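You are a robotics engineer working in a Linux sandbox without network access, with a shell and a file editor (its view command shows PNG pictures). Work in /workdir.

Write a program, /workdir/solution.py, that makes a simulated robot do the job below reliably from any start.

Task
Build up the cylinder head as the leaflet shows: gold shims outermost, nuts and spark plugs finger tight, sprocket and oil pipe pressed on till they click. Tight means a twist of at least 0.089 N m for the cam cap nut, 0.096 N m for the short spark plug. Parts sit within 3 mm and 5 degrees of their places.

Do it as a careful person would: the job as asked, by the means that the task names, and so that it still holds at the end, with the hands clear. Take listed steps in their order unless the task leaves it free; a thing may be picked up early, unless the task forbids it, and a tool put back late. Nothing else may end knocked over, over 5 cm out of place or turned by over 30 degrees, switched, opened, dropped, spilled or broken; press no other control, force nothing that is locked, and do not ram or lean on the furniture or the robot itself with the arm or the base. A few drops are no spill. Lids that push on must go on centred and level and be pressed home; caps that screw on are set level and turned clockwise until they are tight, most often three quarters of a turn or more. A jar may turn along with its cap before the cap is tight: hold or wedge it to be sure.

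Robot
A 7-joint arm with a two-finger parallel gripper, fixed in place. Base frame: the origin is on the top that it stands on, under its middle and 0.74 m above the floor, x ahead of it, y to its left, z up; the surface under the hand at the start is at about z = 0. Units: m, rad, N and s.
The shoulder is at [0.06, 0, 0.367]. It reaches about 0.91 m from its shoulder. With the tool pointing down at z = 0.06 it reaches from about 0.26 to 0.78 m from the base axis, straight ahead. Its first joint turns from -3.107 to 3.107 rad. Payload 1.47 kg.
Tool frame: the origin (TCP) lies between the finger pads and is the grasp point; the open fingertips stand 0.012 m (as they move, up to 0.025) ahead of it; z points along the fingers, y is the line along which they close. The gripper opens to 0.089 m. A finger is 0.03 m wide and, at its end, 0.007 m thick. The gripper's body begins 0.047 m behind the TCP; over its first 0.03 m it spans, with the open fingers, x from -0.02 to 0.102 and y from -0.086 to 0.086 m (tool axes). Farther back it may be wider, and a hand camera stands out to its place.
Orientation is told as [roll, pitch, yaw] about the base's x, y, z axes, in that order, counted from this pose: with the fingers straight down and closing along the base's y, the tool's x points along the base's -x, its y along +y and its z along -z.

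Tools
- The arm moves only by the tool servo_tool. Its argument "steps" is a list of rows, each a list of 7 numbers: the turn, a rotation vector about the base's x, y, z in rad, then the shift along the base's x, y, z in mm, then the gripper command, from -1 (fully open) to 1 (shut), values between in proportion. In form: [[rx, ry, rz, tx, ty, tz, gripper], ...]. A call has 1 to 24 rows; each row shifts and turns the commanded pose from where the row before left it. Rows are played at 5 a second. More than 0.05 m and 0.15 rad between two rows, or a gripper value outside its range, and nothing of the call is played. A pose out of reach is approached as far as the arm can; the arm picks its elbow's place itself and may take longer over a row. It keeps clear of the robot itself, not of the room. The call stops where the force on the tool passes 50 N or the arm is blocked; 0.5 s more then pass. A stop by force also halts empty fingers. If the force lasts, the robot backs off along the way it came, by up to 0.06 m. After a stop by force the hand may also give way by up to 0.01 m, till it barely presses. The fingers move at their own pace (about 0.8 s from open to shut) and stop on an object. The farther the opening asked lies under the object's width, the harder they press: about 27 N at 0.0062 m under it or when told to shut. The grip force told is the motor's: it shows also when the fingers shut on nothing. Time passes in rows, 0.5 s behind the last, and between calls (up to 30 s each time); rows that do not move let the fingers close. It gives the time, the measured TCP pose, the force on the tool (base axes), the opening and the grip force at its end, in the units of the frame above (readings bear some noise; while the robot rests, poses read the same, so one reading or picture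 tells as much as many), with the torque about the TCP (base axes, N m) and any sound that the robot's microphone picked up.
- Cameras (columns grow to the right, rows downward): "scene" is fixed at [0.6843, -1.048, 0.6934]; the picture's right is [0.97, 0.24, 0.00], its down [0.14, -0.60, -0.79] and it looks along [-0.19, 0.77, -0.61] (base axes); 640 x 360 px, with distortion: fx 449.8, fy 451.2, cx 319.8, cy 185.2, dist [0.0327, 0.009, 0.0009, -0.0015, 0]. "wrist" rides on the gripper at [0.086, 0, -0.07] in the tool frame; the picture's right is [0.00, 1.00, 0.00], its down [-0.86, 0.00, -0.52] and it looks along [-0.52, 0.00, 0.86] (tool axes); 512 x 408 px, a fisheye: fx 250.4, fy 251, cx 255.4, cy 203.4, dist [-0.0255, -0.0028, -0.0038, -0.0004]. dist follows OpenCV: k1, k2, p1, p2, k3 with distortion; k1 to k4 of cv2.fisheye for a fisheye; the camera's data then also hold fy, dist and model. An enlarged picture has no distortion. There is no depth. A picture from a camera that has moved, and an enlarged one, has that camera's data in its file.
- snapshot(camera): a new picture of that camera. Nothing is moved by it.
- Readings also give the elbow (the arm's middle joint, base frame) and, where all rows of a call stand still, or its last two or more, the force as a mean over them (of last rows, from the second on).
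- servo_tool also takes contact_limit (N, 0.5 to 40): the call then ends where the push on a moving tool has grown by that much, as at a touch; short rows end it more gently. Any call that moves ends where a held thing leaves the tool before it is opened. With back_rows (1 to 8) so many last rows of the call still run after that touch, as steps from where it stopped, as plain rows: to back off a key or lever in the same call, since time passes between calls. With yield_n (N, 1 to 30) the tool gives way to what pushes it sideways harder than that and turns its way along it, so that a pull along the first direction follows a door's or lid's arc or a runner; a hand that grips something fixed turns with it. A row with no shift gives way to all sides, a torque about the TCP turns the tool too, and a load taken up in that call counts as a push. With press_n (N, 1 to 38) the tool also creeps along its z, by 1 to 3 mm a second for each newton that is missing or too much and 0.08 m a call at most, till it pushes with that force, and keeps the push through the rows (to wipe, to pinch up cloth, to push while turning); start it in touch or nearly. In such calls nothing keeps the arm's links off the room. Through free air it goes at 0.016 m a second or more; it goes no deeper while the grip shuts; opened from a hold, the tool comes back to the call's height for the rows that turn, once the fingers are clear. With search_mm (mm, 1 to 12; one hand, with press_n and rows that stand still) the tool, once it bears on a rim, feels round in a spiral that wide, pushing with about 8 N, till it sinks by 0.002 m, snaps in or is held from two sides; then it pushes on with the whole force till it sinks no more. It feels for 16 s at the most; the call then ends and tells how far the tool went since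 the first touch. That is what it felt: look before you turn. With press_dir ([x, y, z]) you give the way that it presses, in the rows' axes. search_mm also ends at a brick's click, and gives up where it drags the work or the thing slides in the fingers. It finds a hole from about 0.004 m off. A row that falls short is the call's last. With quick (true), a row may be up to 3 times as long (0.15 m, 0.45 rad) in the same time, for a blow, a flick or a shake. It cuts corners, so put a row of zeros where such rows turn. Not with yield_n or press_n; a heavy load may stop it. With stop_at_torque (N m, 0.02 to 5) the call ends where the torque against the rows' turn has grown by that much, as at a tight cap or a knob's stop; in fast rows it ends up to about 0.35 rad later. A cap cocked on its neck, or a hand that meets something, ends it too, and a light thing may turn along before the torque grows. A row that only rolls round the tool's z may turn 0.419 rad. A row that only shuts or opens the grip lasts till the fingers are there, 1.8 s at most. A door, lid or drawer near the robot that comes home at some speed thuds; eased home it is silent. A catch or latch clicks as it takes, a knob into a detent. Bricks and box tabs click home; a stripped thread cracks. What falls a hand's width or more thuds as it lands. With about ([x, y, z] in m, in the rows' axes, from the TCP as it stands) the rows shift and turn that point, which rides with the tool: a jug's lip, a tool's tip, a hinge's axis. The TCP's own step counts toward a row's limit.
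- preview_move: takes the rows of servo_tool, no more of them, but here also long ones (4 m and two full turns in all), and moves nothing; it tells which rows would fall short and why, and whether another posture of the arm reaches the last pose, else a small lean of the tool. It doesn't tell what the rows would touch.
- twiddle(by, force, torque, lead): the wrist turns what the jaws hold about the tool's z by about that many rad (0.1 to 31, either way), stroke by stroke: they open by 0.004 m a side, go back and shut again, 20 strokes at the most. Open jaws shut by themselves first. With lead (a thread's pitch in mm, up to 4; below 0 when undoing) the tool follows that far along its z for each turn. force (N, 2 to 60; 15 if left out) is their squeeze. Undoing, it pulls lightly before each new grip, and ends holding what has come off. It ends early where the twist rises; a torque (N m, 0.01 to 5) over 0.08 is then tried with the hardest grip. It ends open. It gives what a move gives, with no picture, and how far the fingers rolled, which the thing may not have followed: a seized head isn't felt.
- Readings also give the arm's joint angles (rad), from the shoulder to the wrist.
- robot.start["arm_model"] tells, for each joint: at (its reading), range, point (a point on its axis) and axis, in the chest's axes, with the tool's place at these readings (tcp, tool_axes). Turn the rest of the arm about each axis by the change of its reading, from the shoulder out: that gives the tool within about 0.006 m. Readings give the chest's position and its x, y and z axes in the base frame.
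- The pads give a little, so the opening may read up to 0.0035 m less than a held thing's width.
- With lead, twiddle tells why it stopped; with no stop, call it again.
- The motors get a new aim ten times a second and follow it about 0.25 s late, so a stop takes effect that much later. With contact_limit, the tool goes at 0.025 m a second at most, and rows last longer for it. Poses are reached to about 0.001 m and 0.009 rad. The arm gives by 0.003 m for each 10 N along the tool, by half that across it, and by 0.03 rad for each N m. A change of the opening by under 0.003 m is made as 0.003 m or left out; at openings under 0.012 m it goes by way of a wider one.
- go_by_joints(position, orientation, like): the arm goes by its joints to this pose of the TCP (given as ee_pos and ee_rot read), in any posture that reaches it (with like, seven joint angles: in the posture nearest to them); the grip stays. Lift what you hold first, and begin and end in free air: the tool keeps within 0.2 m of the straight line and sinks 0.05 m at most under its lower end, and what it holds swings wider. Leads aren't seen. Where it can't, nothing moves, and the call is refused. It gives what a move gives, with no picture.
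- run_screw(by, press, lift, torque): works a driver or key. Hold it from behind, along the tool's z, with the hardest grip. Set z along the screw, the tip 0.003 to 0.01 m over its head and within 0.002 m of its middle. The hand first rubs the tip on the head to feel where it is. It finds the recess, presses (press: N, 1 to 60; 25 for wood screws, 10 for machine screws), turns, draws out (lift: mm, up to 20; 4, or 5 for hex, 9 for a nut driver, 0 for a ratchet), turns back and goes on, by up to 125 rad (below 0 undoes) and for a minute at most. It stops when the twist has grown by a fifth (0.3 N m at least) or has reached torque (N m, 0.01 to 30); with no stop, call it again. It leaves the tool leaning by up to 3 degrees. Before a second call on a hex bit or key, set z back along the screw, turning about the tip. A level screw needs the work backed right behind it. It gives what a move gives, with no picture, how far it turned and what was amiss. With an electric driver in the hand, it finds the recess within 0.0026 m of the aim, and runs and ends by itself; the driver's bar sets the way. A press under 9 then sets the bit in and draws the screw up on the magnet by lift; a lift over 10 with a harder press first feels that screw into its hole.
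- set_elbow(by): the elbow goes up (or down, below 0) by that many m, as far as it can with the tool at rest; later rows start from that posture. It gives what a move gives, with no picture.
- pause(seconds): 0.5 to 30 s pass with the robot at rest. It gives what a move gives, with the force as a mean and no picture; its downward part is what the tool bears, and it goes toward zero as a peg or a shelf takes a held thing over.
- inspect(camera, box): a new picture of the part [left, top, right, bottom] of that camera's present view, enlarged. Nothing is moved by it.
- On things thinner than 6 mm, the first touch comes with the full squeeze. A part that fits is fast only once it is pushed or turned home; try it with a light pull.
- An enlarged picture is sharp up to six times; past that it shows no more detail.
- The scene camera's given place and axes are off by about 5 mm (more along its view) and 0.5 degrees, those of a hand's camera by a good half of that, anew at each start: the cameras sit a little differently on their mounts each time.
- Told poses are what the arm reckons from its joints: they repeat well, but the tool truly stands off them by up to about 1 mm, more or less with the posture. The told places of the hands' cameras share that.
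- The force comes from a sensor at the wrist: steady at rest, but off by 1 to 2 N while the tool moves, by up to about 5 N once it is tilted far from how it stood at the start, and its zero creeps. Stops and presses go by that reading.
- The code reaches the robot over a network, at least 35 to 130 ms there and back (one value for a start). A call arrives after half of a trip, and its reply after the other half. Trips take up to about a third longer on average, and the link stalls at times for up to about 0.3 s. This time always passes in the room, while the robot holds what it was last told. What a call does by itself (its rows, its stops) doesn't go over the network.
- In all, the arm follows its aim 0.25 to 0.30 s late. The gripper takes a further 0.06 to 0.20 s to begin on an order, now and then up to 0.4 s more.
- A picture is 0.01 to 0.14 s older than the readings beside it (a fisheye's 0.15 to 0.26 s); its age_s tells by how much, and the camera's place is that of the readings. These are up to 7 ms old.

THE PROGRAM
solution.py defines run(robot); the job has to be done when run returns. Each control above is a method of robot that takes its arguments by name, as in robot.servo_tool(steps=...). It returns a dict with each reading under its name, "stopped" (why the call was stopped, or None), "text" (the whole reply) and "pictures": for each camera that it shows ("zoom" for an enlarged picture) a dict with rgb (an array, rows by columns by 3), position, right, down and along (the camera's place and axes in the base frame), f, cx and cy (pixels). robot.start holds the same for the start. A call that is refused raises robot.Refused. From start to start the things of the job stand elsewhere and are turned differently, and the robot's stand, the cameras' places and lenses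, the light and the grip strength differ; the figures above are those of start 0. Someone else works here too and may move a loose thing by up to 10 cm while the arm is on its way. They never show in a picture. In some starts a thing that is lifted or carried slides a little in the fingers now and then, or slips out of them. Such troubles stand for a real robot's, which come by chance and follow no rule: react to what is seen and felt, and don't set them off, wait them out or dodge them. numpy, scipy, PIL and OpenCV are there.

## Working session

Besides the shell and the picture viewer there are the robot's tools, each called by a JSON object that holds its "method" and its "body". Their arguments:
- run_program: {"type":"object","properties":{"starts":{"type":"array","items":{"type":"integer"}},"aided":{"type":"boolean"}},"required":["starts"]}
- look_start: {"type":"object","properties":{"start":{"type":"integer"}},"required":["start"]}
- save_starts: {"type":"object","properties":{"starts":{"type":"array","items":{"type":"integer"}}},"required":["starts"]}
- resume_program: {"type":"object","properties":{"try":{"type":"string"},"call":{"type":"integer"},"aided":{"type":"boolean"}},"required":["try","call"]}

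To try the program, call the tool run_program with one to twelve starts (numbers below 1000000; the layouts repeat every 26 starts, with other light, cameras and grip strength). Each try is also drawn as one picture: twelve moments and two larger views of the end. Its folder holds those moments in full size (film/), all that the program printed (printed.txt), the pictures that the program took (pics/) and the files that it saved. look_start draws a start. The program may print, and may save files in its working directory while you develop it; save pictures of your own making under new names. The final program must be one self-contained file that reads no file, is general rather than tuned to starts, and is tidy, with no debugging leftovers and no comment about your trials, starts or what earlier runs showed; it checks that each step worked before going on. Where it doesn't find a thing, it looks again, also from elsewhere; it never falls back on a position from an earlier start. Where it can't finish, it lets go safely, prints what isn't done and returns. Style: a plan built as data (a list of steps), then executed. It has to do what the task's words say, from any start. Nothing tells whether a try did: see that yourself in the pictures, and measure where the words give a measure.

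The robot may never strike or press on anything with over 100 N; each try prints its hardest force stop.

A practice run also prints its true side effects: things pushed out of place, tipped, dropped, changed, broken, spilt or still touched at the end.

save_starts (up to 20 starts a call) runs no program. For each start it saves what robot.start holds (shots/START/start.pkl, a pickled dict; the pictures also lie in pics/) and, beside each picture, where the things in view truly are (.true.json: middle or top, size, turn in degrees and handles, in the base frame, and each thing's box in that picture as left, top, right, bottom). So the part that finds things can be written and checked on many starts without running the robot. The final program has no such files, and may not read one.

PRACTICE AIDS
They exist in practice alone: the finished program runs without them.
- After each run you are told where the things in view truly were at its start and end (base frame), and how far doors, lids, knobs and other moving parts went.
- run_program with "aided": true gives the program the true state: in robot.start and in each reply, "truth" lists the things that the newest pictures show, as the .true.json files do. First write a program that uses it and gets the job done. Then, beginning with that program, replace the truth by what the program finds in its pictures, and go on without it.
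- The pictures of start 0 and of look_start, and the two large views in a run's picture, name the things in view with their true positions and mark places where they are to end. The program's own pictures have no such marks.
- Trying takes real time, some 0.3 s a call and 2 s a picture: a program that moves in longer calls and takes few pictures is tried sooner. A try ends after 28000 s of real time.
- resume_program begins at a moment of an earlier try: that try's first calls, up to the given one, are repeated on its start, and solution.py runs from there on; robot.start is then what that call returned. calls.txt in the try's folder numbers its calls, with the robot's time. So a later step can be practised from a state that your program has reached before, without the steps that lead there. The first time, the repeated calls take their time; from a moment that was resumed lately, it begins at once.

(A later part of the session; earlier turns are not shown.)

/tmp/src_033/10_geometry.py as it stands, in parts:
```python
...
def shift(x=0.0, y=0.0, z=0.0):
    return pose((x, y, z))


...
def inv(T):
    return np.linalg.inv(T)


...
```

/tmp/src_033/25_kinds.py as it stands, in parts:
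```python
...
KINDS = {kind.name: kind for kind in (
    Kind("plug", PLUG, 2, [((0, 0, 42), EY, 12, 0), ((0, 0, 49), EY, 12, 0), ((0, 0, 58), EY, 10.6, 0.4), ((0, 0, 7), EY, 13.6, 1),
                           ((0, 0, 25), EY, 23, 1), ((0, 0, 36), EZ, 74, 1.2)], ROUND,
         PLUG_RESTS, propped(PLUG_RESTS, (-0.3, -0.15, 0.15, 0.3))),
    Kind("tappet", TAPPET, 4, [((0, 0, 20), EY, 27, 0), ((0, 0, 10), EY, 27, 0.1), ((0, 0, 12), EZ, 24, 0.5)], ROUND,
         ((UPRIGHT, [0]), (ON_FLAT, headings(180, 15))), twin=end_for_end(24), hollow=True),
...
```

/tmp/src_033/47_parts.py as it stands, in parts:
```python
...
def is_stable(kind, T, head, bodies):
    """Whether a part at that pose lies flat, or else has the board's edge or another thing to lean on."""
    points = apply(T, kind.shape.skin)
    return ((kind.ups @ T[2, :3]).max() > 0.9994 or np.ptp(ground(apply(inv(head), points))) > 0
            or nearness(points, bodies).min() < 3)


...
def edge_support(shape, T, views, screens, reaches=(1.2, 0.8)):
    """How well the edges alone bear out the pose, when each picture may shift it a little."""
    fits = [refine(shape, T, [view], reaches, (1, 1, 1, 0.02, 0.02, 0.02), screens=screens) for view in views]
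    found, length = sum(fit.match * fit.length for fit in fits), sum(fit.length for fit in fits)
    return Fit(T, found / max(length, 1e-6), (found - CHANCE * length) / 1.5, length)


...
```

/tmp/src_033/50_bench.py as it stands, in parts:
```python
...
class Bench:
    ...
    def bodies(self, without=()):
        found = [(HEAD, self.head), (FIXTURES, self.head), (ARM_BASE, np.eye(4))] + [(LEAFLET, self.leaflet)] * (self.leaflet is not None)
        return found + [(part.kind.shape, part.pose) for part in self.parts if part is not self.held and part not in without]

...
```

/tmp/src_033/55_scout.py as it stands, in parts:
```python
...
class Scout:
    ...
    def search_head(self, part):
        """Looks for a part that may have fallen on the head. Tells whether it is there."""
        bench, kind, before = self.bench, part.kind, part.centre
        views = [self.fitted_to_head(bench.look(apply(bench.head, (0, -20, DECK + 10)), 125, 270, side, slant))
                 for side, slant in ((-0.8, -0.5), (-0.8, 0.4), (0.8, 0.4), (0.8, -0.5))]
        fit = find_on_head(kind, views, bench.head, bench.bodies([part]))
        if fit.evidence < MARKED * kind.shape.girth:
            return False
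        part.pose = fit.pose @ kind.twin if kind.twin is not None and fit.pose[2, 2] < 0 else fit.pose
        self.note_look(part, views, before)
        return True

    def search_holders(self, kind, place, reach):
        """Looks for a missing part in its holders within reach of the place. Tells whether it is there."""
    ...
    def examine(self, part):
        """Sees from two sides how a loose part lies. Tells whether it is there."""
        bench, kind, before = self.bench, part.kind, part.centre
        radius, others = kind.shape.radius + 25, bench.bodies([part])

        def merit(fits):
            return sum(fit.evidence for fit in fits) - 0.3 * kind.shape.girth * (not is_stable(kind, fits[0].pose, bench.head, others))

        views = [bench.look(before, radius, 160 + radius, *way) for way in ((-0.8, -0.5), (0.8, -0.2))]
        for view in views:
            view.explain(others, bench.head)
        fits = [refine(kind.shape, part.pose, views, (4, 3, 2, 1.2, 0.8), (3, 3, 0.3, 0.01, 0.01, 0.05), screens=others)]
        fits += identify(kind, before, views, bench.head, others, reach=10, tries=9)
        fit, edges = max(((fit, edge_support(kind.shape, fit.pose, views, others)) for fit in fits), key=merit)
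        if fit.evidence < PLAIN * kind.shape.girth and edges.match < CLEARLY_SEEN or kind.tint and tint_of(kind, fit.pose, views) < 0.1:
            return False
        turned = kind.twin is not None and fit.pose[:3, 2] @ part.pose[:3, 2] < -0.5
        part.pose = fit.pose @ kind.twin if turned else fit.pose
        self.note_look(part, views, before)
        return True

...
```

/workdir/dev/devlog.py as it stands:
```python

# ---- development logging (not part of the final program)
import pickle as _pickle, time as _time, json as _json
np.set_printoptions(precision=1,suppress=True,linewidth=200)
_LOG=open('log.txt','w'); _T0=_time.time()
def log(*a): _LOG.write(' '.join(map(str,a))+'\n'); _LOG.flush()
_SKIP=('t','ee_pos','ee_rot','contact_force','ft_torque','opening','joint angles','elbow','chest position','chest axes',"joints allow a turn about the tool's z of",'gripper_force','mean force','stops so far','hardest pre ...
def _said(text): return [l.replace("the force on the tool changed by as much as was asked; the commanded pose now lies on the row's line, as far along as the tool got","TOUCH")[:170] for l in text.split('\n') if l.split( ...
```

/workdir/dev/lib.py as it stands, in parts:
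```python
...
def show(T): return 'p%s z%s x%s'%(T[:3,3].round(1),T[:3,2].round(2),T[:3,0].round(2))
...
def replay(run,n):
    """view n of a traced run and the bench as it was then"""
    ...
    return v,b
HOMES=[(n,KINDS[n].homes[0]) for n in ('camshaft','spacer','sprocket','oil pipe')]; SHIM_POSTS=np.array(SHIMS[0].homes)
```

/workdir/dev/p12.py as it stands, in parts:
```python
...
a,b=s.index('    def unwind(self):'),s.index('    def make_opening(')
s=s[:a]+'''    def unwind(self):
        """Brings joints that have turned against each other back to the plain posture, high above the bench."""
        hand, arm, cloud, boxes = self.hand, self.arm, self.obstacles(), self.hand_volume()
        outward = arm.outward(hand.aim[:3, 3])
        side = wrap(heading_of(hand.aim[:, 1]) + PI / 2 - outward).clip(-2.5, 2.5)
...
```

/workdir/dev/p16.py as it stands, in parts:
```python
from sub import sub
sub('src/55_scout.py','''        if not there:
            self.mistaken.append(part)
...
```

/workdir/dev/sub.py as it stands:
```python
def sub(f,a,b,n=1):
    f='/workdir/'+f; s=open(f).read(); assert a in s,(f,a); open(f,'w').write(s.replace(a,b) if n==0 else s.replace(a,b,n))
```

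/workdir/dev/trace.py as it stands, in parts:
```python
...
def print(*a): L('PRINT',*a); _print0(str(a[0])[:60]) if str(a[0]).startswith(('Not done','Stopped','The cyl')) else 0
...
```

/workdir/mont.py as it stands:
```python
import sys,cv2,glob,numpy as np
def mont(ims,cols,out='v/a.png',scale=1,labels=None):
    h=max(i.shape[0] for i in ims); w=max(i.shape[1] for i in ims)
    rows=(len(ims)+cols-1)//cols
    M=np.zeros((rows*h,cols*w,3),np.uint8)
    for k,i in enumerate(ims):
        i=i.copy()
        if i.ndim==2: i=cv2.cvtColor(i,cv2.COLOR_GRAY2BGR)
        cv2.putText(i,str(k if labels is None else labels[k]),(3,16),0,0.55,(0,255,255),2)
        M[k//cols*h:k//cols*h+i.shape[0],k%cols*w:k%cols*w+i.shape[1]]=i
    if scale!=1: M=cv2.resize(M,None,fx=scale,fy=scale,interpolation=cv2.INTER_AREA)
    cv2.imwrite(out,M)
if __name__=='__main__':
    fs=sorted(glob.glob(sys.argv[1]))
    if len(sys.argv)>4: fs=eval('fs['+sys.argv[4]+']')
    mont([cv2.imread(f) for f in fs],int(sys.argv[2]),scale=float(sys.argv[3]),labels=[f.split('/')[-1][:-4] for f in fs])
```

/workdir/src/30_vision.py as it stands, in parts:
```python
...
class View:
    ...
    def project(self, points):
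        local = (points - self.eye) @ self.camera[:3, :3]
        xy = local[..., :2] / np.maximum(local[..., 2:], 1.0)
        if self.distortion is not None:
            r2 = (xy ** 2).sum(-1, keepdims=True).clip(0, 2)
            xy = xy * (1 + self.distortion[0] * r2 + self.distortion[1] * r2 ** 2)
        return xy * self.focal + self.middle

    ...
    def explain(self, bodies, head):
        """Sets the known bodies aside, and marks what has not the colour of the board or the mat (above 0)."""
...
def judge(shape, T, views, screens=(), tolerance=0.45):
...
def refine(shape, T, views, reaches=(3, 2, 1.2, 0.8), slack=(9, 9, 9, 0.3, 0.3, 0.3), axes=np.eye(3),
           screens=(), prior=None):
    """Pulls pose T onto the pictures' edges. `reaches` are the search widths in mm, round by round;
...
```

View /workdir/v/a.png

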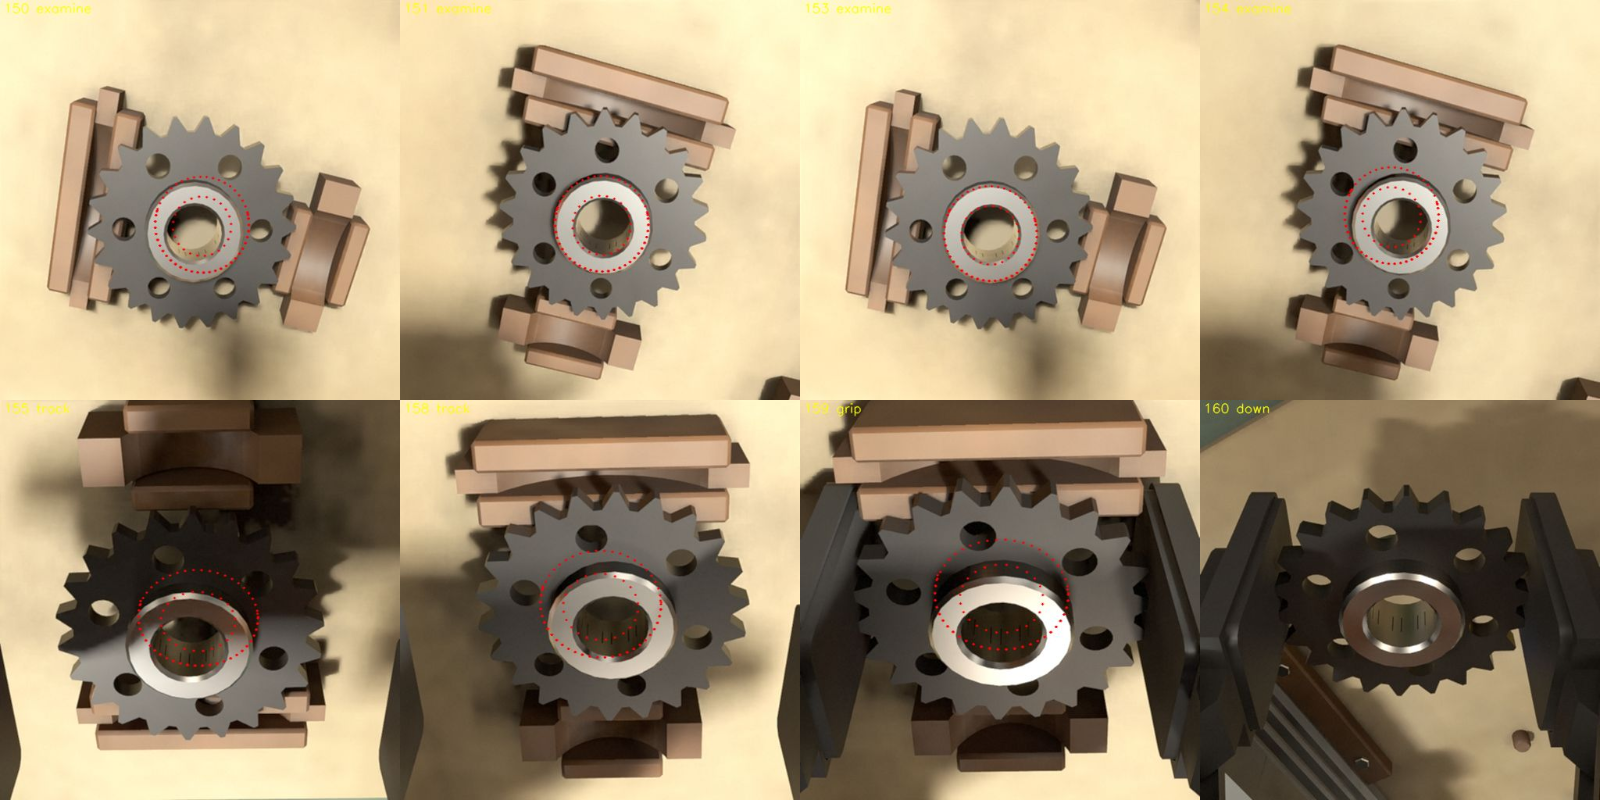

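```bash
cd /workdir/dev; cat > t82.py <<'EOF'
from lib import *
for run,ns,name in (('033_start20',(153,154),'sprocket'),('033_start20',(150,151),'sprocket'),('032_start5',(160,161),'plug'),('032_start5',(164,165),'plug')):
    views=[replay(run,n)[0] for n in ns]; b=replay(run,ns[1]+1)[1]; kind=KINDS[name]
    eye=views[0]; part=min([p for p in b.parts if p.kind is kind],key=lambda p:np.linalg.norm(eye.project(p.centre)-256)); others=b.bodies([part])
    for v in views: v.explain(others,b.head)
    print(run,ns)
    for T,tag in [(part.pose,'as is')]+[(refine(kind.shape,shift(z=z)@part.pose,views,(5,3,2,1.2,0.8),screens=others).pose,z) for z in (0,6,12,18)]:
        f=judge(kind.shape,T,views,others); e=edge_support(kind.shape,T,views,others)
        print('  ',tag,show(inv(b.head)@T),'ev %.0f es %.0f/%.2f'%(f.evidence,e.evidence,e.match),is_stable(kind,T,b.head,others))
EOF
python3 t82.py
```

```text
033_start20 (153, 154)
   as is p[261.8   4.6  22. ] z[ 0. -0.  1.] x[ 0.69 -0.72 -0.  ] ev 39 es 44/0.57 True
   0 p[262.6   5.9  25.5] z[-0.16 -0.37  0.91] x[ 0.67 -0.72 -0.18] ev 42 es 70/0.68 True
   6 p[262.3   1.9  31.1] z[-0.07  0.07  1.  ] x[ 0.69 -0.71  0.1 ] ev 92 es 99/0.80 True
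   12 p[262.5   2.   31.8] z[-0.11  0.02  0.99] x[ 0.66 -0.74  0.09] ev 98 es 111/0.85 True
   18 p[262.7   2.2  32.5] z[-0.13 -0.02  0.99] x[ 0.66 -0.75  0.08] ev 103 es 118/0.87 True
033_start20 (150, 151)
   as is p[260.    2.   22.1] z[0. 0. 1.] x[ 0.66 -0.75 -0.  ] ev 32 es 33/0.53 True
   0 p[262.2   2.   31. ] z[-0.06  0.04  1.  ] x[ 0.64 -0.76  0.08] ev 98 es 100/0.81 True
   6 p[262.5   2.2  31.9] z[-0.13 -0.04  0.99] x[ 0.67 -0.74  0.06] ev 102 es 115/0.86 True
   12 p[262.5   2.1  32. ] z[-0.13 -0.03  0.99] x[ 0.67 -0.74  0.06] ev 105 es 116/0.87 True
   18 p[262.7   2.1  32.6] z[-0.14 -0.02  0.99] x[ 0.66 -0.74  0.08] ev 109 es 119/0.88 True
032_start5 (160, 161)
   as is p[234.4 -51.3  20.8] z[ 0.98 -0.18  0.09] x[ 0.16  0.48 -0.86] ev 66 es 133/0.70 True
   0 p[234.4 -51.2  20.5] z[ 0.98 -0.18  0.06] x[ 0.15  0.48 -0.86] ev 66 es 122/0.68 True
   6 p[234.3 -51.2  21.1] z[ 0.98 -0.18  0.06] x[ 0.15  0.49 -0.86] ev 64 es 125/0.69 True
   12 p[234.  -51.1  23.2] z[ 0.98 -0.18  0.03] x[ 0.12  0.5  -0.86] ev 63 es 130/0.71 True
   18 p[234.  -51.   23.5] z[ 0.98 -0.18  0.03] x[ 0.12  0.5  -0.86] ev 62 es 130/0.71 True
032_start5 (164, 165)
   as is p[236.2 -52.2  22.9] z[ 0.99 -0.13  0.01] x[ 0.07  0.5  -0.86] ev 71 es 119/0.67 True
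   0 p[236.2 -52.2  22.5] z[ 0.99 -0.13  0.02] x[ 0.08  0.5  -0.87] ev 72 es 118/0.67 True
   6 p[236.2 -52.2  22.6] z[ 0.99 -0.13  0.02] x[ 0.08  0.5  -0.87] ev 72 es 118/0.67 True
   12 p[236.2 -52.2  22.6] z[ 0.99 -0.13  0.02] x[ 0.08  0.5  -0.86] ev 72 es 118/0.67 True
   18 p[236.2 -52.2  22.6] z[ 0.99 -0.13  0.02] x[ 0.08  0.49 -0.87] ev 72 es 118/0.67 True
```

```bash
cd /workdir/dev; cat > p19.py <<'EOF'
from sub import sub
sub('src/55_scout.py','''        def merit(fits):
            return sum(fit.evidence for fit in fits) - 0.3 * kind.shape.girth * (not is_stable(kind, fits[0].pose, bench.head, others))
''','''        def rated(fit):
            edges = edge_support(kind.shape, fit.pose, views, others)
            merit = (fit.evidence + edges.evidence) / kind.shape.girth - 0.3 * (not is_stable(kind, fit.pose, bench.head, others))
            return merit, fit, edges
''')
sub('src/55_scout.py','''        fit, edges = max(((fit, edge_support(kind.shape, fit.pose, views, others)) for fit in fits), key=merit)
''','''        merit, fit, edges = max(map(rated, fits), key=lambda rating: rating[0])
''')
sub('src/55_scout.py','''            return False
        turned = kind.twin''','''            return False
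        for lift in (0, 8, 16):     # it may lie on top of something
            gain, raised, _ = rated(refine(kind.shape, shift(z=lift) @ fit.pose, views, (5, 3, 2, 1.2, 0.8), screens=others))
            if gain > merit + 0.2:
                merit, fit = gain - 0.2, raised
        turned = kind.twin''')
EOF
python3 p19.py; sed -n '/def examine/,/def note_look/p' ../src/55_scout.py
cat > t83.py <<'EOF'
# replays every examine of some runs offline: how often does the raised fit win, and is it nearer the truth?
from lib import *
import re,os
out=[]
for run in sys.argv[1:]:
    fs=sorted(glob.glob('../runs/%s/ov/*examine*'%run)); ns=[int(os.path.basename(f)[:3]) for f in fs]
    for n in ns:
        if n-1 in ns or n+1 not in ns: continue
        views=[replay(run,k)[0] for k in (n,n+1)]; last=n+1
        while last+1 in ns: last+=1
        b=replay(run,last+1)[1]
        cand=[p for p in b.parts if not p.fitted and p.looks and np.linalg.norm(views[0].project(p.centre)-256)<90]
        if not cand: continue
        part=min(cand,key=lambda p:np.linalg.norm(views[0].project(p.centre)-256)); kind=part.kind; others=b.bodies([part])
        for v in views: v.explain(others,b.head)
        def rated(fit):
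            edges=edge_support(kind.shape,fit.pose,views,others)
            return (fit.evidence+edges.evidence)/kind.shape.girth-0.3*(not is_stable(kind,fit.pose,b.head,others)),fit
        m0,f0=rated(judge(kind.shape,part.pose,views,others))
        m,f=max((rated(refine(kind.shape,shift(z=z)@part.pose,views,(5,3,2,1.2,.8),screens=others)) for z in (0,8,16)),key=lambda r:r[0])
        out.append(m-m0)
        if m-m0>0.12: print(run,n,kind.name,'%.2f -> %.2f'%(m0,m),show(inv(b.head)@part.pose)[:48],'->',show(inv(b.head)@f.pose)[:48],flush=True)
print(len(out),np.percentile(out,[50,90,97]))
EOF
python3 t83.py 033_start9 033_start10 033_start11 032_start17 > /tmp/a.txt & python3 t83.py 033_start20 033_start22 032_start5 032_start6 032_start8; wait; cat /tmp/a.txt
```

```text
    def examine(self, part):
        """Sees from two sides how a loose part lies. Tells whether it is there."""
        bench, kind, before = self.bench, part.kind, part.centre
        radius, others = kind.shape.radius + 25, bench.bodies([part])

        def rated(fit):
            edges = edge_support(kind.shape, fit.pose, views, others)
            merit = (fit.evidence + edges.evidence) / kind.shape.girth - 0.3 * (not is_stable(kind, fit.pose, bench.head, others))
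            return merit, fit, edges

        views = [bench.look(before, radius, 160 + radius, *way) for way in ((-0.8, -0.5), (0.8, -0.2))]
        for view in views:
            view.explain(others, bench.head)
        fits = [refine(kind.shape, part.pose, views, (4, 3, 2, 1.2, 0.8), (3, 3, 0.3, 0.01, 0.01, 0.05), screens=others)]
        fits += identify(kind, before, views, bench.head, others, reach=10, tries=9)
        merit, fit, edges = max(map(rated, fits), key=lambda rating: rating[0])
        if fit.evidence < PLAIN * kind.shape.girth and edges.match < CLEARLY_SEEN or kind.tint and tint_of(kind, fit.pose, views) < 0.1:
            return False
        for lift in (0, 8, 16):     # it may lie on top of something
            gain, raised, _ = rated(refine(kind.shape, shift(z=lift) @ fit.pose, views, (5, 3, 2, 1.2, 0.8), screens=others))
            if gain > merit + 0.2:
                merit, fit = gain - 0.2, raised
        turned = kind.twin is not None and fit.pose[:3, 2] @ part.pose[:3, 2] < -0.5
        part.pose = fit.pose @ kind.twin if turned else fit.pose
        self.note_look(part, views, before)
        return True

    def note_look(self, part, views, place_before):
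033_start20 39 tappet 1.88 -> 2.02 p[ -47.9 -148.4   13.5] z[ 0.02 -1.   -0.  ] x[- -> p[ -47.9 -148.4   14.2] z[ 0.02 -1.   -0.  ] x[-
033_start20 150 sprocket 0.34 -> 1.18 p[260.    2.   22.1] z[0. 0. 1.] x[ 0.66 -0.75 - -> p[262.7   2.1  32.6] z[-0.14 -0.02  0.99] x[ 0.6
033_start20 153 sprocket 0.43 -> 1.14 p[261.8   4.6  22. ] z[ 0. -0.  1.] x[ 0.69 -0.7 -> p[262.7   2.2  32.6] z[-0.14 -0.03  0.99] x[ 0.6
033_start20 156 sprocket 0.47 -> 1.11 p[261.8   4.7  22. ] z[ 0. -0.  1.] x[ 0.69 -0.7 -> p[262.9   2.1  32.2] z[-0.14 -0.02  0.99] x[ 0.6
032_start6 17 tappet 2.15 -> 2.50 p[-231.8 -143.5   -0. ] z[ 0. -0.  1.] x[-0.02 - -> p[-231.6 -143.3    1.8] z[ 0.   -0.02  1.  ] x[-
032_start8 39 tappet 1.85 -> 2.28 p[-154.   -78.9   15. ] z[-0. -0.  1.] x[-0.76 - -> p[-153.7  -79.2   17. ] z[-0.01 -0.    1.  ] x[-
116 [0.   0.05 0.39]
033_start10 77 camshaft 0.67 -> 0.85 p[ -1.9 131.5  74.8] z[ 1.  0. -0.] x[-0. -0. -1 -> p[ -1.9 131.7  73.8] z[ 1.  0. -0.] x[-0.   -0.4
033_start10 98 nut 2.48 -> 2.62 p[-273.4   21.6   15.5] z[0. 0. 1.] x[-0.19 -0.9 -> p[-273.4   21.6   16.3] z[-0.01 -0.    1.  ] x[-
033_start10 105 nut 2.31 -> 2.56 p[-237.9 -125.3   15.2] z[0. 0. 1.] x[-0.29 -0.9 -> p[-237.9 -125.4   17.7] z[ 0.   -0.01  1.  ] x[-
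033_start10 115 nut 2.69 -> 2.84 p[-306.3    5.2   15.7] z[0. 0. 1.] x[-0.69 -0.7 -> p[-306.4    5.1   16.8] z[-0.01  0.    1.  ] x[-
033_start10 130 nut 2.30 -> 2.78 p[-278.4  197.3    6.8] z[ 0.87 -0.5   0.  ] x[  -> p[-278.5  197.3    7.1] z[ 0.86 -0.5   0.01] x[ 
033_start10 135 nut 2.25 -> 2.46 p[-296.9  144.4   21.6] z[ 1.   -0.01  0.  ] x[  -> p[-297.3  144.4   22.4] z[ 1.   -0.01  0.01] x[ 
033_start10 148 nut 2.63 -> 2.76 p[-301.3  139.8   28.4] z[ 0.  0. -1.] x[0.01 1. -> p[-301.5  139.8   29.3] z[ 0.01  0.01 -1.  ] x[0
032_start17 44 tappet 1.99 -> 2.12 p[-298.3  213.    -0.1] z[-0. -0.  1.] x[-0.05 - -> p[-297.5  212.8   -1.4] z[-0.02  0.01  1.  ] x[-
032_start17 105 nut 2.34 -> 2.67 p[-320.6   59.7   15.1] z[ 0. -0.  1.] x[ 0.08 - -> p[-320.5   59.7   18. ] z[-0.01 -0.02  1.  ] x[ 
032_start17 115 nut 2.40 -> 2.62 p[-310.4   10.2   15.3] z[ 0. -0.  1.] x[ 0.07 - -> p[-310.6   10.    17.6] z[-0.  0.  1.] x[ 0.06 -
80 [0.01 0.14 0.24]
```

```bash
cd /workdir/dev; cat > p20.py <<'EOF'
from sub import sub
sub('src/55_scout.py','''        for lift in (0, 8, 16):     # it may lie on top of something
            gain, raised, _ = rated(refine(kind.shape, shift(z=lift) @ fit.pose, views, (5, 3, 2, 1.2, 0.8), screens=others))
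            if gain > merit + 0.2:
                merit, fit = gain - 0.2, raised
''','''        if edges.match < 0.7:   # it may lie on top of something
            raised = [rated(refine(kind.shape, shift(z=z) @ fit.pose, views, (5, 3, 2, 1.2, 0.8), screens=others)) for z in (0, 8, 16)]
            fit = max([(merit + 0.3, fit), *raised], key=lambda rating: rating[0])[1]
''')
EOF
python3 p20.py; cd ..; ./build.sh dev/devlog.py dev/trace.py; cp -r src /tmp/src_034
```

```text
2420 solution.py
```

{"method": "run_program", "body": {"starts": [12,15,18,23,24,25,7,14], "aided": true}}

```text
start 12: the program ran to its end; ended at 1599 s after 563 calls; force stops 0; side effects: none; picture: runs/034_start12/film.png
truly, at the start (base frame, m): bucket tappet middle [0.513, -0.306, 0.027], turned -94.0 degrees; gold valve shim middle [0.361, -0.325, 0.025], turned 45.0 degrees; bucket tappet middle [0.412, -0.336, 0.027], turned 136.0 degrees; blue valve shim middle [0.394, -0.292, 0.025], turned 45.0 degrees; bucket tappet middle [0.372, -0.407, 0.012], turned 157.0 degrees; blue valve shim middle [0.46, -0.226, 0.025], turned 45.0 degrees; bucket tappet middle [0.392, -0.135, 0.027], turned 7.0 degrees; gold valve shim middle [0.427, -0.259, 0.025], turned 45.0 degrees; twin camshaft middle [0.478, 0.015, 0.075], turned -45.0 degrees; cam bearing cap middle [0.36, -0.187, 0.025], turned -92.0 degrees; cam bearing cap middle [0.431, 0.001, 0.025], turned -127.0 degrees; thrust spacer middle [0.714, 0.07, 0.035], turned 135.0 degrees; cam cap nut middle [0.297, -0.287, 0.022], turned 99.0 degrees; cam cap nut middle [0.266, -0.272, 0.022], turned 81.0 degrees; cam cap nut middle [0.23, -0.23, 0.022], turned -43.0 degrees; cam cap nut middle [0.373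, -0.042, 0.022], turned -40.0 degrees
truly, at the end (base frame, m): bucket tappet middle [0.502, -0.146, 0.075], turned -22.0 degrees; bucket tappet middle [0.541, -0.106, 0.075], turned -32.0 degrees; blue valve shim middle [0.573, -0.075, 0.088], turned 90.0 degrees; bucket tappet middle [0.572, -0.075, 0.075], turned 94.0 degrees; twin camshaft middle [0.57, -0.078, 0.103], turned -45.0 degrees; cam bearing cap middle [0.592, -0.055, 0.112], turned 45.0 degrees; cam bearing cap middle [0.522, -0.127, 0.112], turned -135.0 degrees; thrust spacer middle [0.634, -0.014, 0.102], turned 135.0 degrees; cam cap nut middle [0.576, -0.039, 0.125], turned 164.0 degrees; cam cap nut middle [0.505, -0.11, 0.125], turned 163.0 degrees; cam cap nut middle [0.538, -0.143, 0.125], turned 90.0 degrees; cam cap nut middle [0.608, -0.072, 0.125], turned 44.0 degrees; cam sprocket middle [0.642, -0.005, 0.103], turned -53.0 degrees; copper oil pipe middle [0.532, -0.066, 0.095], turned 45.0 degrees; short spark plug middle [0.637, -0.101, 0.085], turned -146.0 degrees; short spark plug middle [0.567, -0.172, 0.085], turned -11.0 degrees
The cylinder head is built up.

start 15: the program ran to its end; ended at 1449 s after 822 calls; force stops 0; side effects: none; picture: runs/034_start15/film.png
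truly, at the start (base frame, m): bucket tappet middle [0.568, 0.154, 0.013], turned 88.0 degrees; gold valve shim middle [0.435, 0.125, 0.025], turned 90.0 degrees; bucket tappet middle [0.566, 0.347, 0.014], turned 89.0 degrees; blue valve shim middle [0.435, 0.172, 0.025], turned 90.0 degrees; bucket tappet middle [0.499, 0.127, 0.027], turned -146.0 degrees; blue valve shim middle [0.435, 0.266, 0.025], turned 90.0 degrees; bucket tappet middle [0.304, 0.323, 0.027], turned 77.0 degrees; gold valve shim middle [0.435, 0.219, 0.025], turned 90.0 degrees; twin camshaft middle [0.277, 0.449, 0.075], turned -42.0 degrees; cam bearing cap middle [0.531, 0.255, 0.025], turned -176.0 degrees; cam bearing cap middle [0.479, 0.257, 0.025], turned 177.0 degrees; thrust spacer middle [0.405, 0.655, 0.035], turned -180.0 degrees; cam cap nut middle [0.313, 0.075, 0.007], turned -104.0 degrees; cam cap nut middle [0.379, 0.068, 0.007], turned -31.0 degrees; cam cap nut middle [0.425, 0.094, 0.022], turned -96.0 degrees; cam cap nut middle [0.493, 0.191, 0.022], turned 166.0 degrees
truly, at the end (base frame, m): bucket tappet middle [0.408, 0.452, 0.075], turned -121.0 degrees; gold valve shim middle [0.409, 0.352, 0.088], turned 151.0 degrees; bucket tappet middle [0.408, 0.508, 0.075], turned -138.0 degrees; bucket tappet middle [0.408, 0.408, 0.075], turned -70.0 degrees; blue valve shim middle [0.408, 0.452, 0.088], turned 135.0 degrees; bucket tappet middle [0.408, 0.352, 0.075], turned -176.0 degrees; twin camshaft middle [0.408, 0.448, 0.103], turned -180.0 degrees; cam bearing cap middle [0.408, 0.479, 0.113], turned 90.0 degrees; cam bearing cap middle [0.408, 0.379, 0.112], turned -90.0 degrees; thrust spacer middle [0.405, 0.655, 0.035], turned 0.0 degrees; cam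 cap nut middle [0.508, 0.145, 0.022], turned -15.0 degrees; cam cap nut middle [0.449, 0.01, 0.007], turned 30.0 degrees; cam cap nut middle [0.385, 0.38, 0.125], turned 71.0 degrees; cam cap nut middle [0.431, 0.38, 0.125], turned -91.0 degrees; cam sprocket middle [0.405, 0.72, 0.048], turned 0.0 degrees; copper oil pipe middle [0.31, 0.68, 0.047], turned 90.0 degrees
Stopped: too many tries came to nothing.
Not done: nut at (50, -23); nut at (50, 23); spacer at (108,

start 18: the program ran to its end; ended at 1744 s after 747 calls; force stops 0; side effects: none; picture: runs/034_start18/film.png
truly, at the start (base frame, m): bucket tappet middle [0.478, -0.674, 0.027], turned 21.0 degrees; gold valve shim middle [0.385, -0.675, 0.025], turned 90.0 degrees; bucket tappet middle [0.273, -0.6, 0.027], turned 68.0 degrees; blue valve shim middle [0.385, -0.628, 0.025], turned 90.0 degrees; bucket tappet middle [0.3, -0.514, 0.027], turned -180.0 degrees; blue valve shim middle [0.385, -0.534, 0.025], turned 90.0 degrees; bucket tappet middle [0.501, -0.366, 0.012], turned -167.0 degrees; gold valve shim middle [0.385, -0.581, 0.025], turned 90.0 degrees; twin camshaft middle [0.227, -0.351, 0.075], turned -90.0 degrees; cam bearing cap middle [0.165, -0.685, 0.019], turned -76.0 degrees; cam bearing cap middle [0.207, -0.512, 0.025], turned 169.0 degrees; thrust spacer middle [0.355, -0.145, 0.035], turned -180.0 degrees; cam cap nut middle [0.279, -0.688, 0.022], turned -150.0 degrees; cam cap nut middle [0.356, -0.745, 0.007], turned -116.0 degrees; cam cap nut middle [0.212, -0.615, 0.022], turned 156.0 degrees; cam cap nut middle [0.501, -0.467, 0.007], turned -136.0 degrees
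truly, at the end (base frame, m): bucket tappet middle [0.358, -0.448, 0.075], turned 51.0 degrees; bucket tappet middle [0.358, -0.348, 0.075], turned 163.0 degrees; bucket tappet middle [0.358, -0.392, 0.075], turned -85.0 degrees; twin camshaft middle [0.358, -0.351, 0.103], turned 0.0 degrees; cam bearing cap middle [0.359, -0.319, 0.112], turned -90.0 degrees; cam bearing cap middle [0.358, -0.42, 0.112], turned 90.0 degrees; thrust spacer middle [0.358, -0.26, 0.102], turned -180.0 degrees; cam cap nut middle [0.335, -0.42, 0.125], turned -77.0 degrees; cam cap nut middle [0.335, -0.32, 0.125], turned -47.0 degrees; cam cap nut middle [0.381, -0.42, 0.125], turned -136.0 degrees; cam cap nut middle [0.381, -0.32, 0.125], turned -121.0 degrees; cam sprocket middle [0.358, -0.248, 0.103], turned -179.0 degrees; copper oil pipe middle [0.323, -0.37, 0.095], turned 91.0 degrees; short spark plug middle [0.422, -0.32, 0.085], turned -22.0 degrees; short spark plug middle [0.422, -0.42, 0.085], turned -23.0 degrees; finned head casting middle [0.378, -0.37, 0.071], turned 90.0 degrees
The cylinder head is built up.

start 23: the program ran to its end; ended at 1614 s after 613 calls; force stops 0; side effects: none; picture: runs/034_start23/film.png
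truly, at the start (base frame, m): bucket tappet middle [0.489, -0.061, 0.027], turned -135.0 degrees; gold valve shim middle [0.396, -0.219, 0.025], turned 45.0 degrees; bucket tappet middle [0.517, -0.221, 0.027], turned 131.0 degrees; blue valve shim middle [0.429, -0.186, 0.025], turned 45.0 degrees; bucket tappet middle [0.668, -0.072, 0.027], turned 134.0 degrees; blue valve shim middle [0.496, -0.12, 0.025], turned 45.0 degrees; bucket tappet middle [0.618, -0.179, 0.013], turned -135.0 degrees; gold valve shim middle [0.462, -0.153, 0.025], turned 45.0 degrees; twin camshaft middle [0.513, 0.121, 0.075], turned -102.0 degrees; cam bearing cap middle [0.385, 0.036, 0.025], turned -90.0 degrees; cam bearing cap middle [0.242, -0.084, 0.02], turned -167.0 degrees; thrust spacer middle [0.75, 0.177, 0.035], turned 135.0 degrees; cam cap nut middle [0.367, -0.152, 0.022], turned 133.0 degrees; cam cap nut middle [0.296, -0.202, 0.007], turned -27.0 degrees; cam cap nut middle [0.422, 0.087, 0.022], turned -2.0 degrees; cam cap nut middle [0.383, -0.061, 0.022], turned 63.0 degrees
truly, at the end (base frame, m): bucket tappet middle [0.537, -0.04, 0.075], turned -134.0 degrees; bucket tappet middle [0.577, 0.0, 0.075], turned 152.0 degrees; bucket tappet middle [0.608, 0.031, 0.075], turned -38.0 degrees; twin camshaft middle [0.605, 0.028, 0.103], turned -45.0 degrees; cam bearing cap middle [0.556, -0.021, 0.112], turned -135.0 degrees; cam bearing cap middle [0.628, 0.051, 0.112], turned -135.0 degrees; thrust spacer middle [0.669, 0.092, 0.102], turned -46.0 degrees; cam cap nut middle [0.573, -0.036, 0.125], turned 162.0 degrees; cam cap nut middle [0.541, -0.004, 0.125], turned 166.0 degrees; cam cap nut middle [0.644, 0.034, 0.125], turned 103.0 degrees; cam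 cap nut middle [0.611, 0.067, 0.125], turned 163.0 degrees; cam sprocket middle [0.678, 0.101, 0.103], turned 138.0 degrees; copper oil pipe middle [0.567, 0.04, 0.095], turned 45.0 degrees; short spark plug middle [0.602, -0.065, 0.085], turned -159.0 degrees; short spark plug middle [0.673, 0.005, 0.085], turned -172.0 degrees; finned head casting middle [0.606, 0.001, 0.071], turned 45.0 degrees
The cylinder head is built up.

start 24: the program ran to its end; ended at 1830 s after 767 calls; force stops 0; side effects: none; picture: runs/034_start24/film.png
truly, at the start (base frame, m): bucket tappet middle [0.313, -0.361, 0.013], turned -91.0 degrees; gold valve shim middle [0.535, -0.525, 0.025], turned 90.0 degrees; bucket tappet middle [0.664, -0.371, 0.013], turned 180.0 degrees; blue valve shim middle [0.535, -0.478, 0.025], turned 90.0 degrees; bucket tappet middle [0.573, -0.466, 0.027], turned 1.0 degrees; blue valve shim middle [0.535, -0.384, 0.025], turned 90.0 degrees; bucket tappet middle [0.319, -0.453, 0.012], turned 166.0 degrees; gold valve shim middle [0.535, -0.431, 0.025], turned 90.0 degrees; twin camshaft middle [0.377, -0.201, 0.075], turned -79.0 degrees; cam bearing cap middle [0.413, -0.183, 0.025], turned 169.0 degrees; cam bearing cap middle [0.642, -0.503, 0.02], turned -144.0 degrees; thrust spacer middle [0.505, 0.005, 0.035], turned -180.0 degrees; cam cap nut middle [0.443, -0.531, 0.022], turned -11.0 degrees; cam cap nut middle [0.485, -0.539, 0.022], turned 75.0 degrees; cam cap nut middle [0.342, -0.201, 0.022], turned -147.0 degrees; cam cap nut middle [0.628, -0.186, 0.022], turned 13.0 degrees
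truly, at the end (base frame, m): bucket tappet middle [0.507, -0.142, 0.075], turned 68.0 degrees; bucket tappet middle [0.508, -0.298, 0.075], turned -48.0 degrees; bucket tappet middle [0.508, -0.242, 0.075], turned 91.0 degrees; twin camshaft middle [0.508, -0.202, 0.103], turned 0.0 degrees; cam bearing cap middle [0.508, -0.271, 0.112], turned -90.0 degrees; cam bearing cap middle [0.508, -0.17, 0.112], turned -90.0 degrees; thrust spacer middle [0.507, -0.112, 0.102], turned -180.0 degrees; cam cap nut middle [0.485, -0.17, 0.125], turned 73.0 degrees; cam cap nut middle [0.531, -0.17, 0.125], turned -179.0 degrees; cam cap nut middle [0.531, -0.27, 0.125], turned 14.0 degrees; cam cap nut middle [0.485, -0.27, 0.125], turned 71.0 degrees; cam sprocket middle [0.508, -0.099, 0.103], turned -179.0 degrees; copper oil pipe middle [0.473, -0.22, 0.095], turned -90.0 degrees; short spark plug middle [0.572, -0.17, 0.085], turned -23.0 degrees; short spark plug middle [0.572, -0.27, 0.085], turned -24.0 degrees; finned head casting middle [0.527, -0.22, 0.071], turned 90.0 degrees
The cylinder head is built up.

start 25: the program ran to its end; ended at 1743 s after 722 calls; force stops 0; side effects: none; picture: runs/034_start25/film.png
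truly, at the start (base frame, m): bucket tappet middle [0.554, 0.293, 0.012], turned 10.0 degrees; gold valve shim middle [0.435, 0.025, 0.025], turned 90.0 degrees; bucket tappet middle [0.518, 0.112, 0.027], turned -24.0 degrees; blue valve shim middle [0.435, 0.072, 0.025], turned 90.0 degrees; bucket tappet middle [0.286, 0.166, 0.027], turned -18.0 degrees; blue valve shim middle [0.435, 0.166, 0.025], turned 90.0 degrees; bucket tappet middle [0.311, 0.285, 0.027], turned 60.0 degrees; gold valve shim middle [0.435, 0.119, 0.025], turned 90.0 degrees; twin camshaft middle [0.277, 0.349, 0.075], turned -180.0 degrees; cam bearing cap middle [0.245, 0.228, 0.025], turned 178.0 degrees; cam bearing cap middle [0.559, 0.213, 0.01], turned 151.0 degrees; thrust spacer middle [0.405, 0.555, 0.035], turned 180.0 degrees; cam cap nut middle [0.32, 0.023, 0.022], turned 136.0 degrees; cam cap nut middle [0.395, -0.026, 0.007], turned -8.0 degrees; cam cap nut middle [0.314, 0.397, 0.022], turned -103.0 degrees; cam cap nut middle [0.219, 0.402, 0.007], turned -8.0 degrees
truly, at the end (base frame, m): bucket tappet middle [0.408, 0.308, 0.075], turned 98.0 degrees; gold valve shim middle [0.408, 0.252, 0.088], turned -180.0 degrees; bucket tappet middle [0.408, 0.352, 0.075], turned 177.0 degrees; bucket tappet middle [0.408, 0.252, 0.075], turned 38.0 degrees; twin camshaft middle [0.408, 0.348, 0.103], turned 0.0 degrees; cam bearing cap middle [0.408, 0.28, 0.112], turned -90.0 degrees; cam bearing cap middle [0.408, 0.38, 0.112], turned 90.0 degrees; thrust spacer middle [0.408, 0.438, 0.102], turned -180.0 degrees; cam cap nut middle [0.431, 0.28, 0.125], turned -106.0 degrees; cam cap nut middle [0.385, 0.28, 0.125], turned 29.0 degrees; cam cap nut middle [0.431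, 0.38, 0.125], turned -153.0 degrees; cam cap nut middle [0.385, 0.38, 0.125], turned -109.0 degrees; cam sprocket middle [0.408, 0.451, 0.103], turned 0.0 degrees; copper oil pipe middle [0.373, 0.33, 0.095], turned 90.0 degrees; short spark plug middle [0.472, 0.28, 0.085], turned -164.0 degrees; short spark plug middle [0.472, 0.38, 0.085], turned -127.0 degrees
The cylinder head is built up.

start 7: the program ran to its end; ended at 1102 s after 328 calls; force stops 0; side effects: none; picture: runs/034_start7/film.png
truly, at the start (base frame, m): bucket tappet middle [0.486, 0.278, 0.027], turned -92.0 degrees; gold valve shim middle [0.675, 0.385, 0.025], turned 180.0 degrees; bucket tappet middle [0.405, 0.271, 0.027], turned -92.0 degrees; blue valve shim middle [0.628, 0.385, 0.025], turned 180.0 degrees; bucket tappet middle [0.643, 0.457, 0.027], turned 143.0 degrees; blue valve shim middle [0.534, 0.385, 0.025], turned 180.0 degrees; bucket tappet middle [0.321, 0.274, 0.027], turned -140.0 degrees; gold valve shim middle [0.581, 0.385, 0.025], turned 180.0 degrees; twin camshaft middle [0.352, 0.227, 0.075], turned -3.0 degrees; cam bearing cap middle [0.663, 0.208, 0.025], turned 86.0 degrees; cam bearing cap middle [0.603, 0.244, 0.025], turned 91.0 degrees; thrust spacer middle [0.145, 0.355, 0.035], turned -90.0 degrees; cam cap nut middle [0.722, 0.265, 0.007], turned 103.0 degrees; cam cap nut middle [0.731, 0.3, 0.007], turned -35.0 degrees; cam cap nut middle [0.52, 0.461, 0.022], turned -20.0 degrees; cam cap nut middle [0.237, 0.175, 0.007], turned -56.0 degrees
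truly, at the end (base frame, m): bucket tappet middle [0.392, 0.358, 0.075], turned 177.0 degrees; gold valve shim middle [0.449, 0.357, 0.088], turned 167.0 degrees; bucket tappet middle [0.348, 0.358, 0.075], turned -179.0 degrees; blue valve shim middle [0.392, 0.358, 0.088], turned 152.0 degrees; bucket tappet middle [0.292, 0.358, 0.075], turned -69.0 degrees; blue valve shim middle [0.348, 0.359, 0.088], turned 135.0 degrees; bucket tappet middle [0.448, 0.358, 0.075], turned 134.0 degrees; gold valve shim middle [0.293, 0.358, 0.088], turned 151.0 degrees; twin camshaft middle [0.357, 0.267, 0.029], turned 106.0 degrees; cam bearing cap middle [0.663, 0.208, 0.025], turned 86.0 degrees; cam bearing cap middle [0.603, 0.244, 0.025], turned 91.0 degrees; thrust spacer middle [0.145, 0.355, 0.035], turned 90.0 degrees; cam cap nut middle [0.722, 0.265, 0.007], turned 103.0 degrees; cam cap nut middle [0.731, 0.3, 0.007], turned -35.0 degrees; cam cap nut middle [0.52, 0.461, 0.022], turned -20.0 degrees; cam cap nut middle [0.237, 0.175, 0.007], turned -56.0 degrees
Stopped: too many tries came to nothing.
Not done: camshaft at (0, 0); cap at (-50, 0); cap at (50, 0

start 14: the program ran to its end; ended at 1814 s after 677 calls; force stops 0; side effects: none; picture: runs/034_start14/film.png
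truly, at the start (base frame, m): bucket tappet middle [0.311, 0.124, 0.013], turned 90.0 degrees; gold valve shim middle [0.535, 0.025, 0.025], turned 90.0 degrees; bucket tappet middle [0.574, -0.028, 0.012], turned -156.0 degrees; blue valve shim middle [0.535, 0.072, 0.025], turned 90.0 degrees; bucket tappet middle [0.65, 0.285, 0.012], turned 171.0 degrees; blue valve shim middle [0.535, 0.166, 0.025], turned 90.0 degrees; bucket tappet middle [0.347, 0.345, 0.027], turned 10.0 degrees; gold valve shim middle [0.535, 0.119, 0.025], turned 90.0 degrees; twin camshaft middle [0.377, 0.349, 0.075], turned -1.0 degrees; cam bearing cap middle [0.477, 0.173, 0.025], turned -31.0 degrees; cam bearing cap middle [0.393, 0.16, 0.025], turned 135.0 degrees; thrust spacer middle [0.505, 0.555, 0.035], turned -180.0 degrees; cam cap nut middle [0.498, 0.064, 0.022], turned 143.0 degrees; cam cap nut middle [0.47, -0.001, 0.022], turned 96.0 degrees; cam cap nut middle [0.653, 0.181, 0.007], turned -88.0 degrees; cam cap nut middle [0.346, 0.438, 0.022], turned -108.0 degrees
truly, at the end (base frame, m): bucket tappet middle [0.508, 0.352, 0.075], turned 19.0 degrees; bucket tappet middle [0.508, 0.308, 0.075], turned -111.0 degrees; bucket tappet middle [0.508, 0.252, 0.075], turned 115.0 degrees; twin camshaft middle [0.508, 0.348, 0.103], turned 0.0 degrees; cam bearing cap middle [0.508, 0.28, 0.112], turned -89.0 degrees; cam bearing cap middle [0.508, 0.38, 0.112], turned -90.0 degrees; thrust spacer middle [0.508, 0.438, 0.102], turned -180.0 degrees; cam cap nut middle [0.531, 0.38, 0.125], turned -92.0 degrees; cam cap nut middle [0.485, 0.28, 0.125], turned -169.0 degrees; cam cap nut middle [0.485, 0.38, 0.125], turned 86.0 degrees; cam cap nut middle [0.531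, 0.28, 0.125], turned -106.0 degrees; cam sprocket middle [0.508, 0.451, 0.103], turned 0.0 degrees; copper oil pipe middle [0.473, 0.33, 0.095], turned 90.0 degrees; short spark plug middle [0.572, 0.38, 0.085], turned -128.0 degrees; short spark plug middle [0.572, 0.28, 0.085], turned 179.0 degrees; finned head casting middle [0.528, 0.33, 0.071], turned 90.0 degrees
The cylinder head is built up.
```

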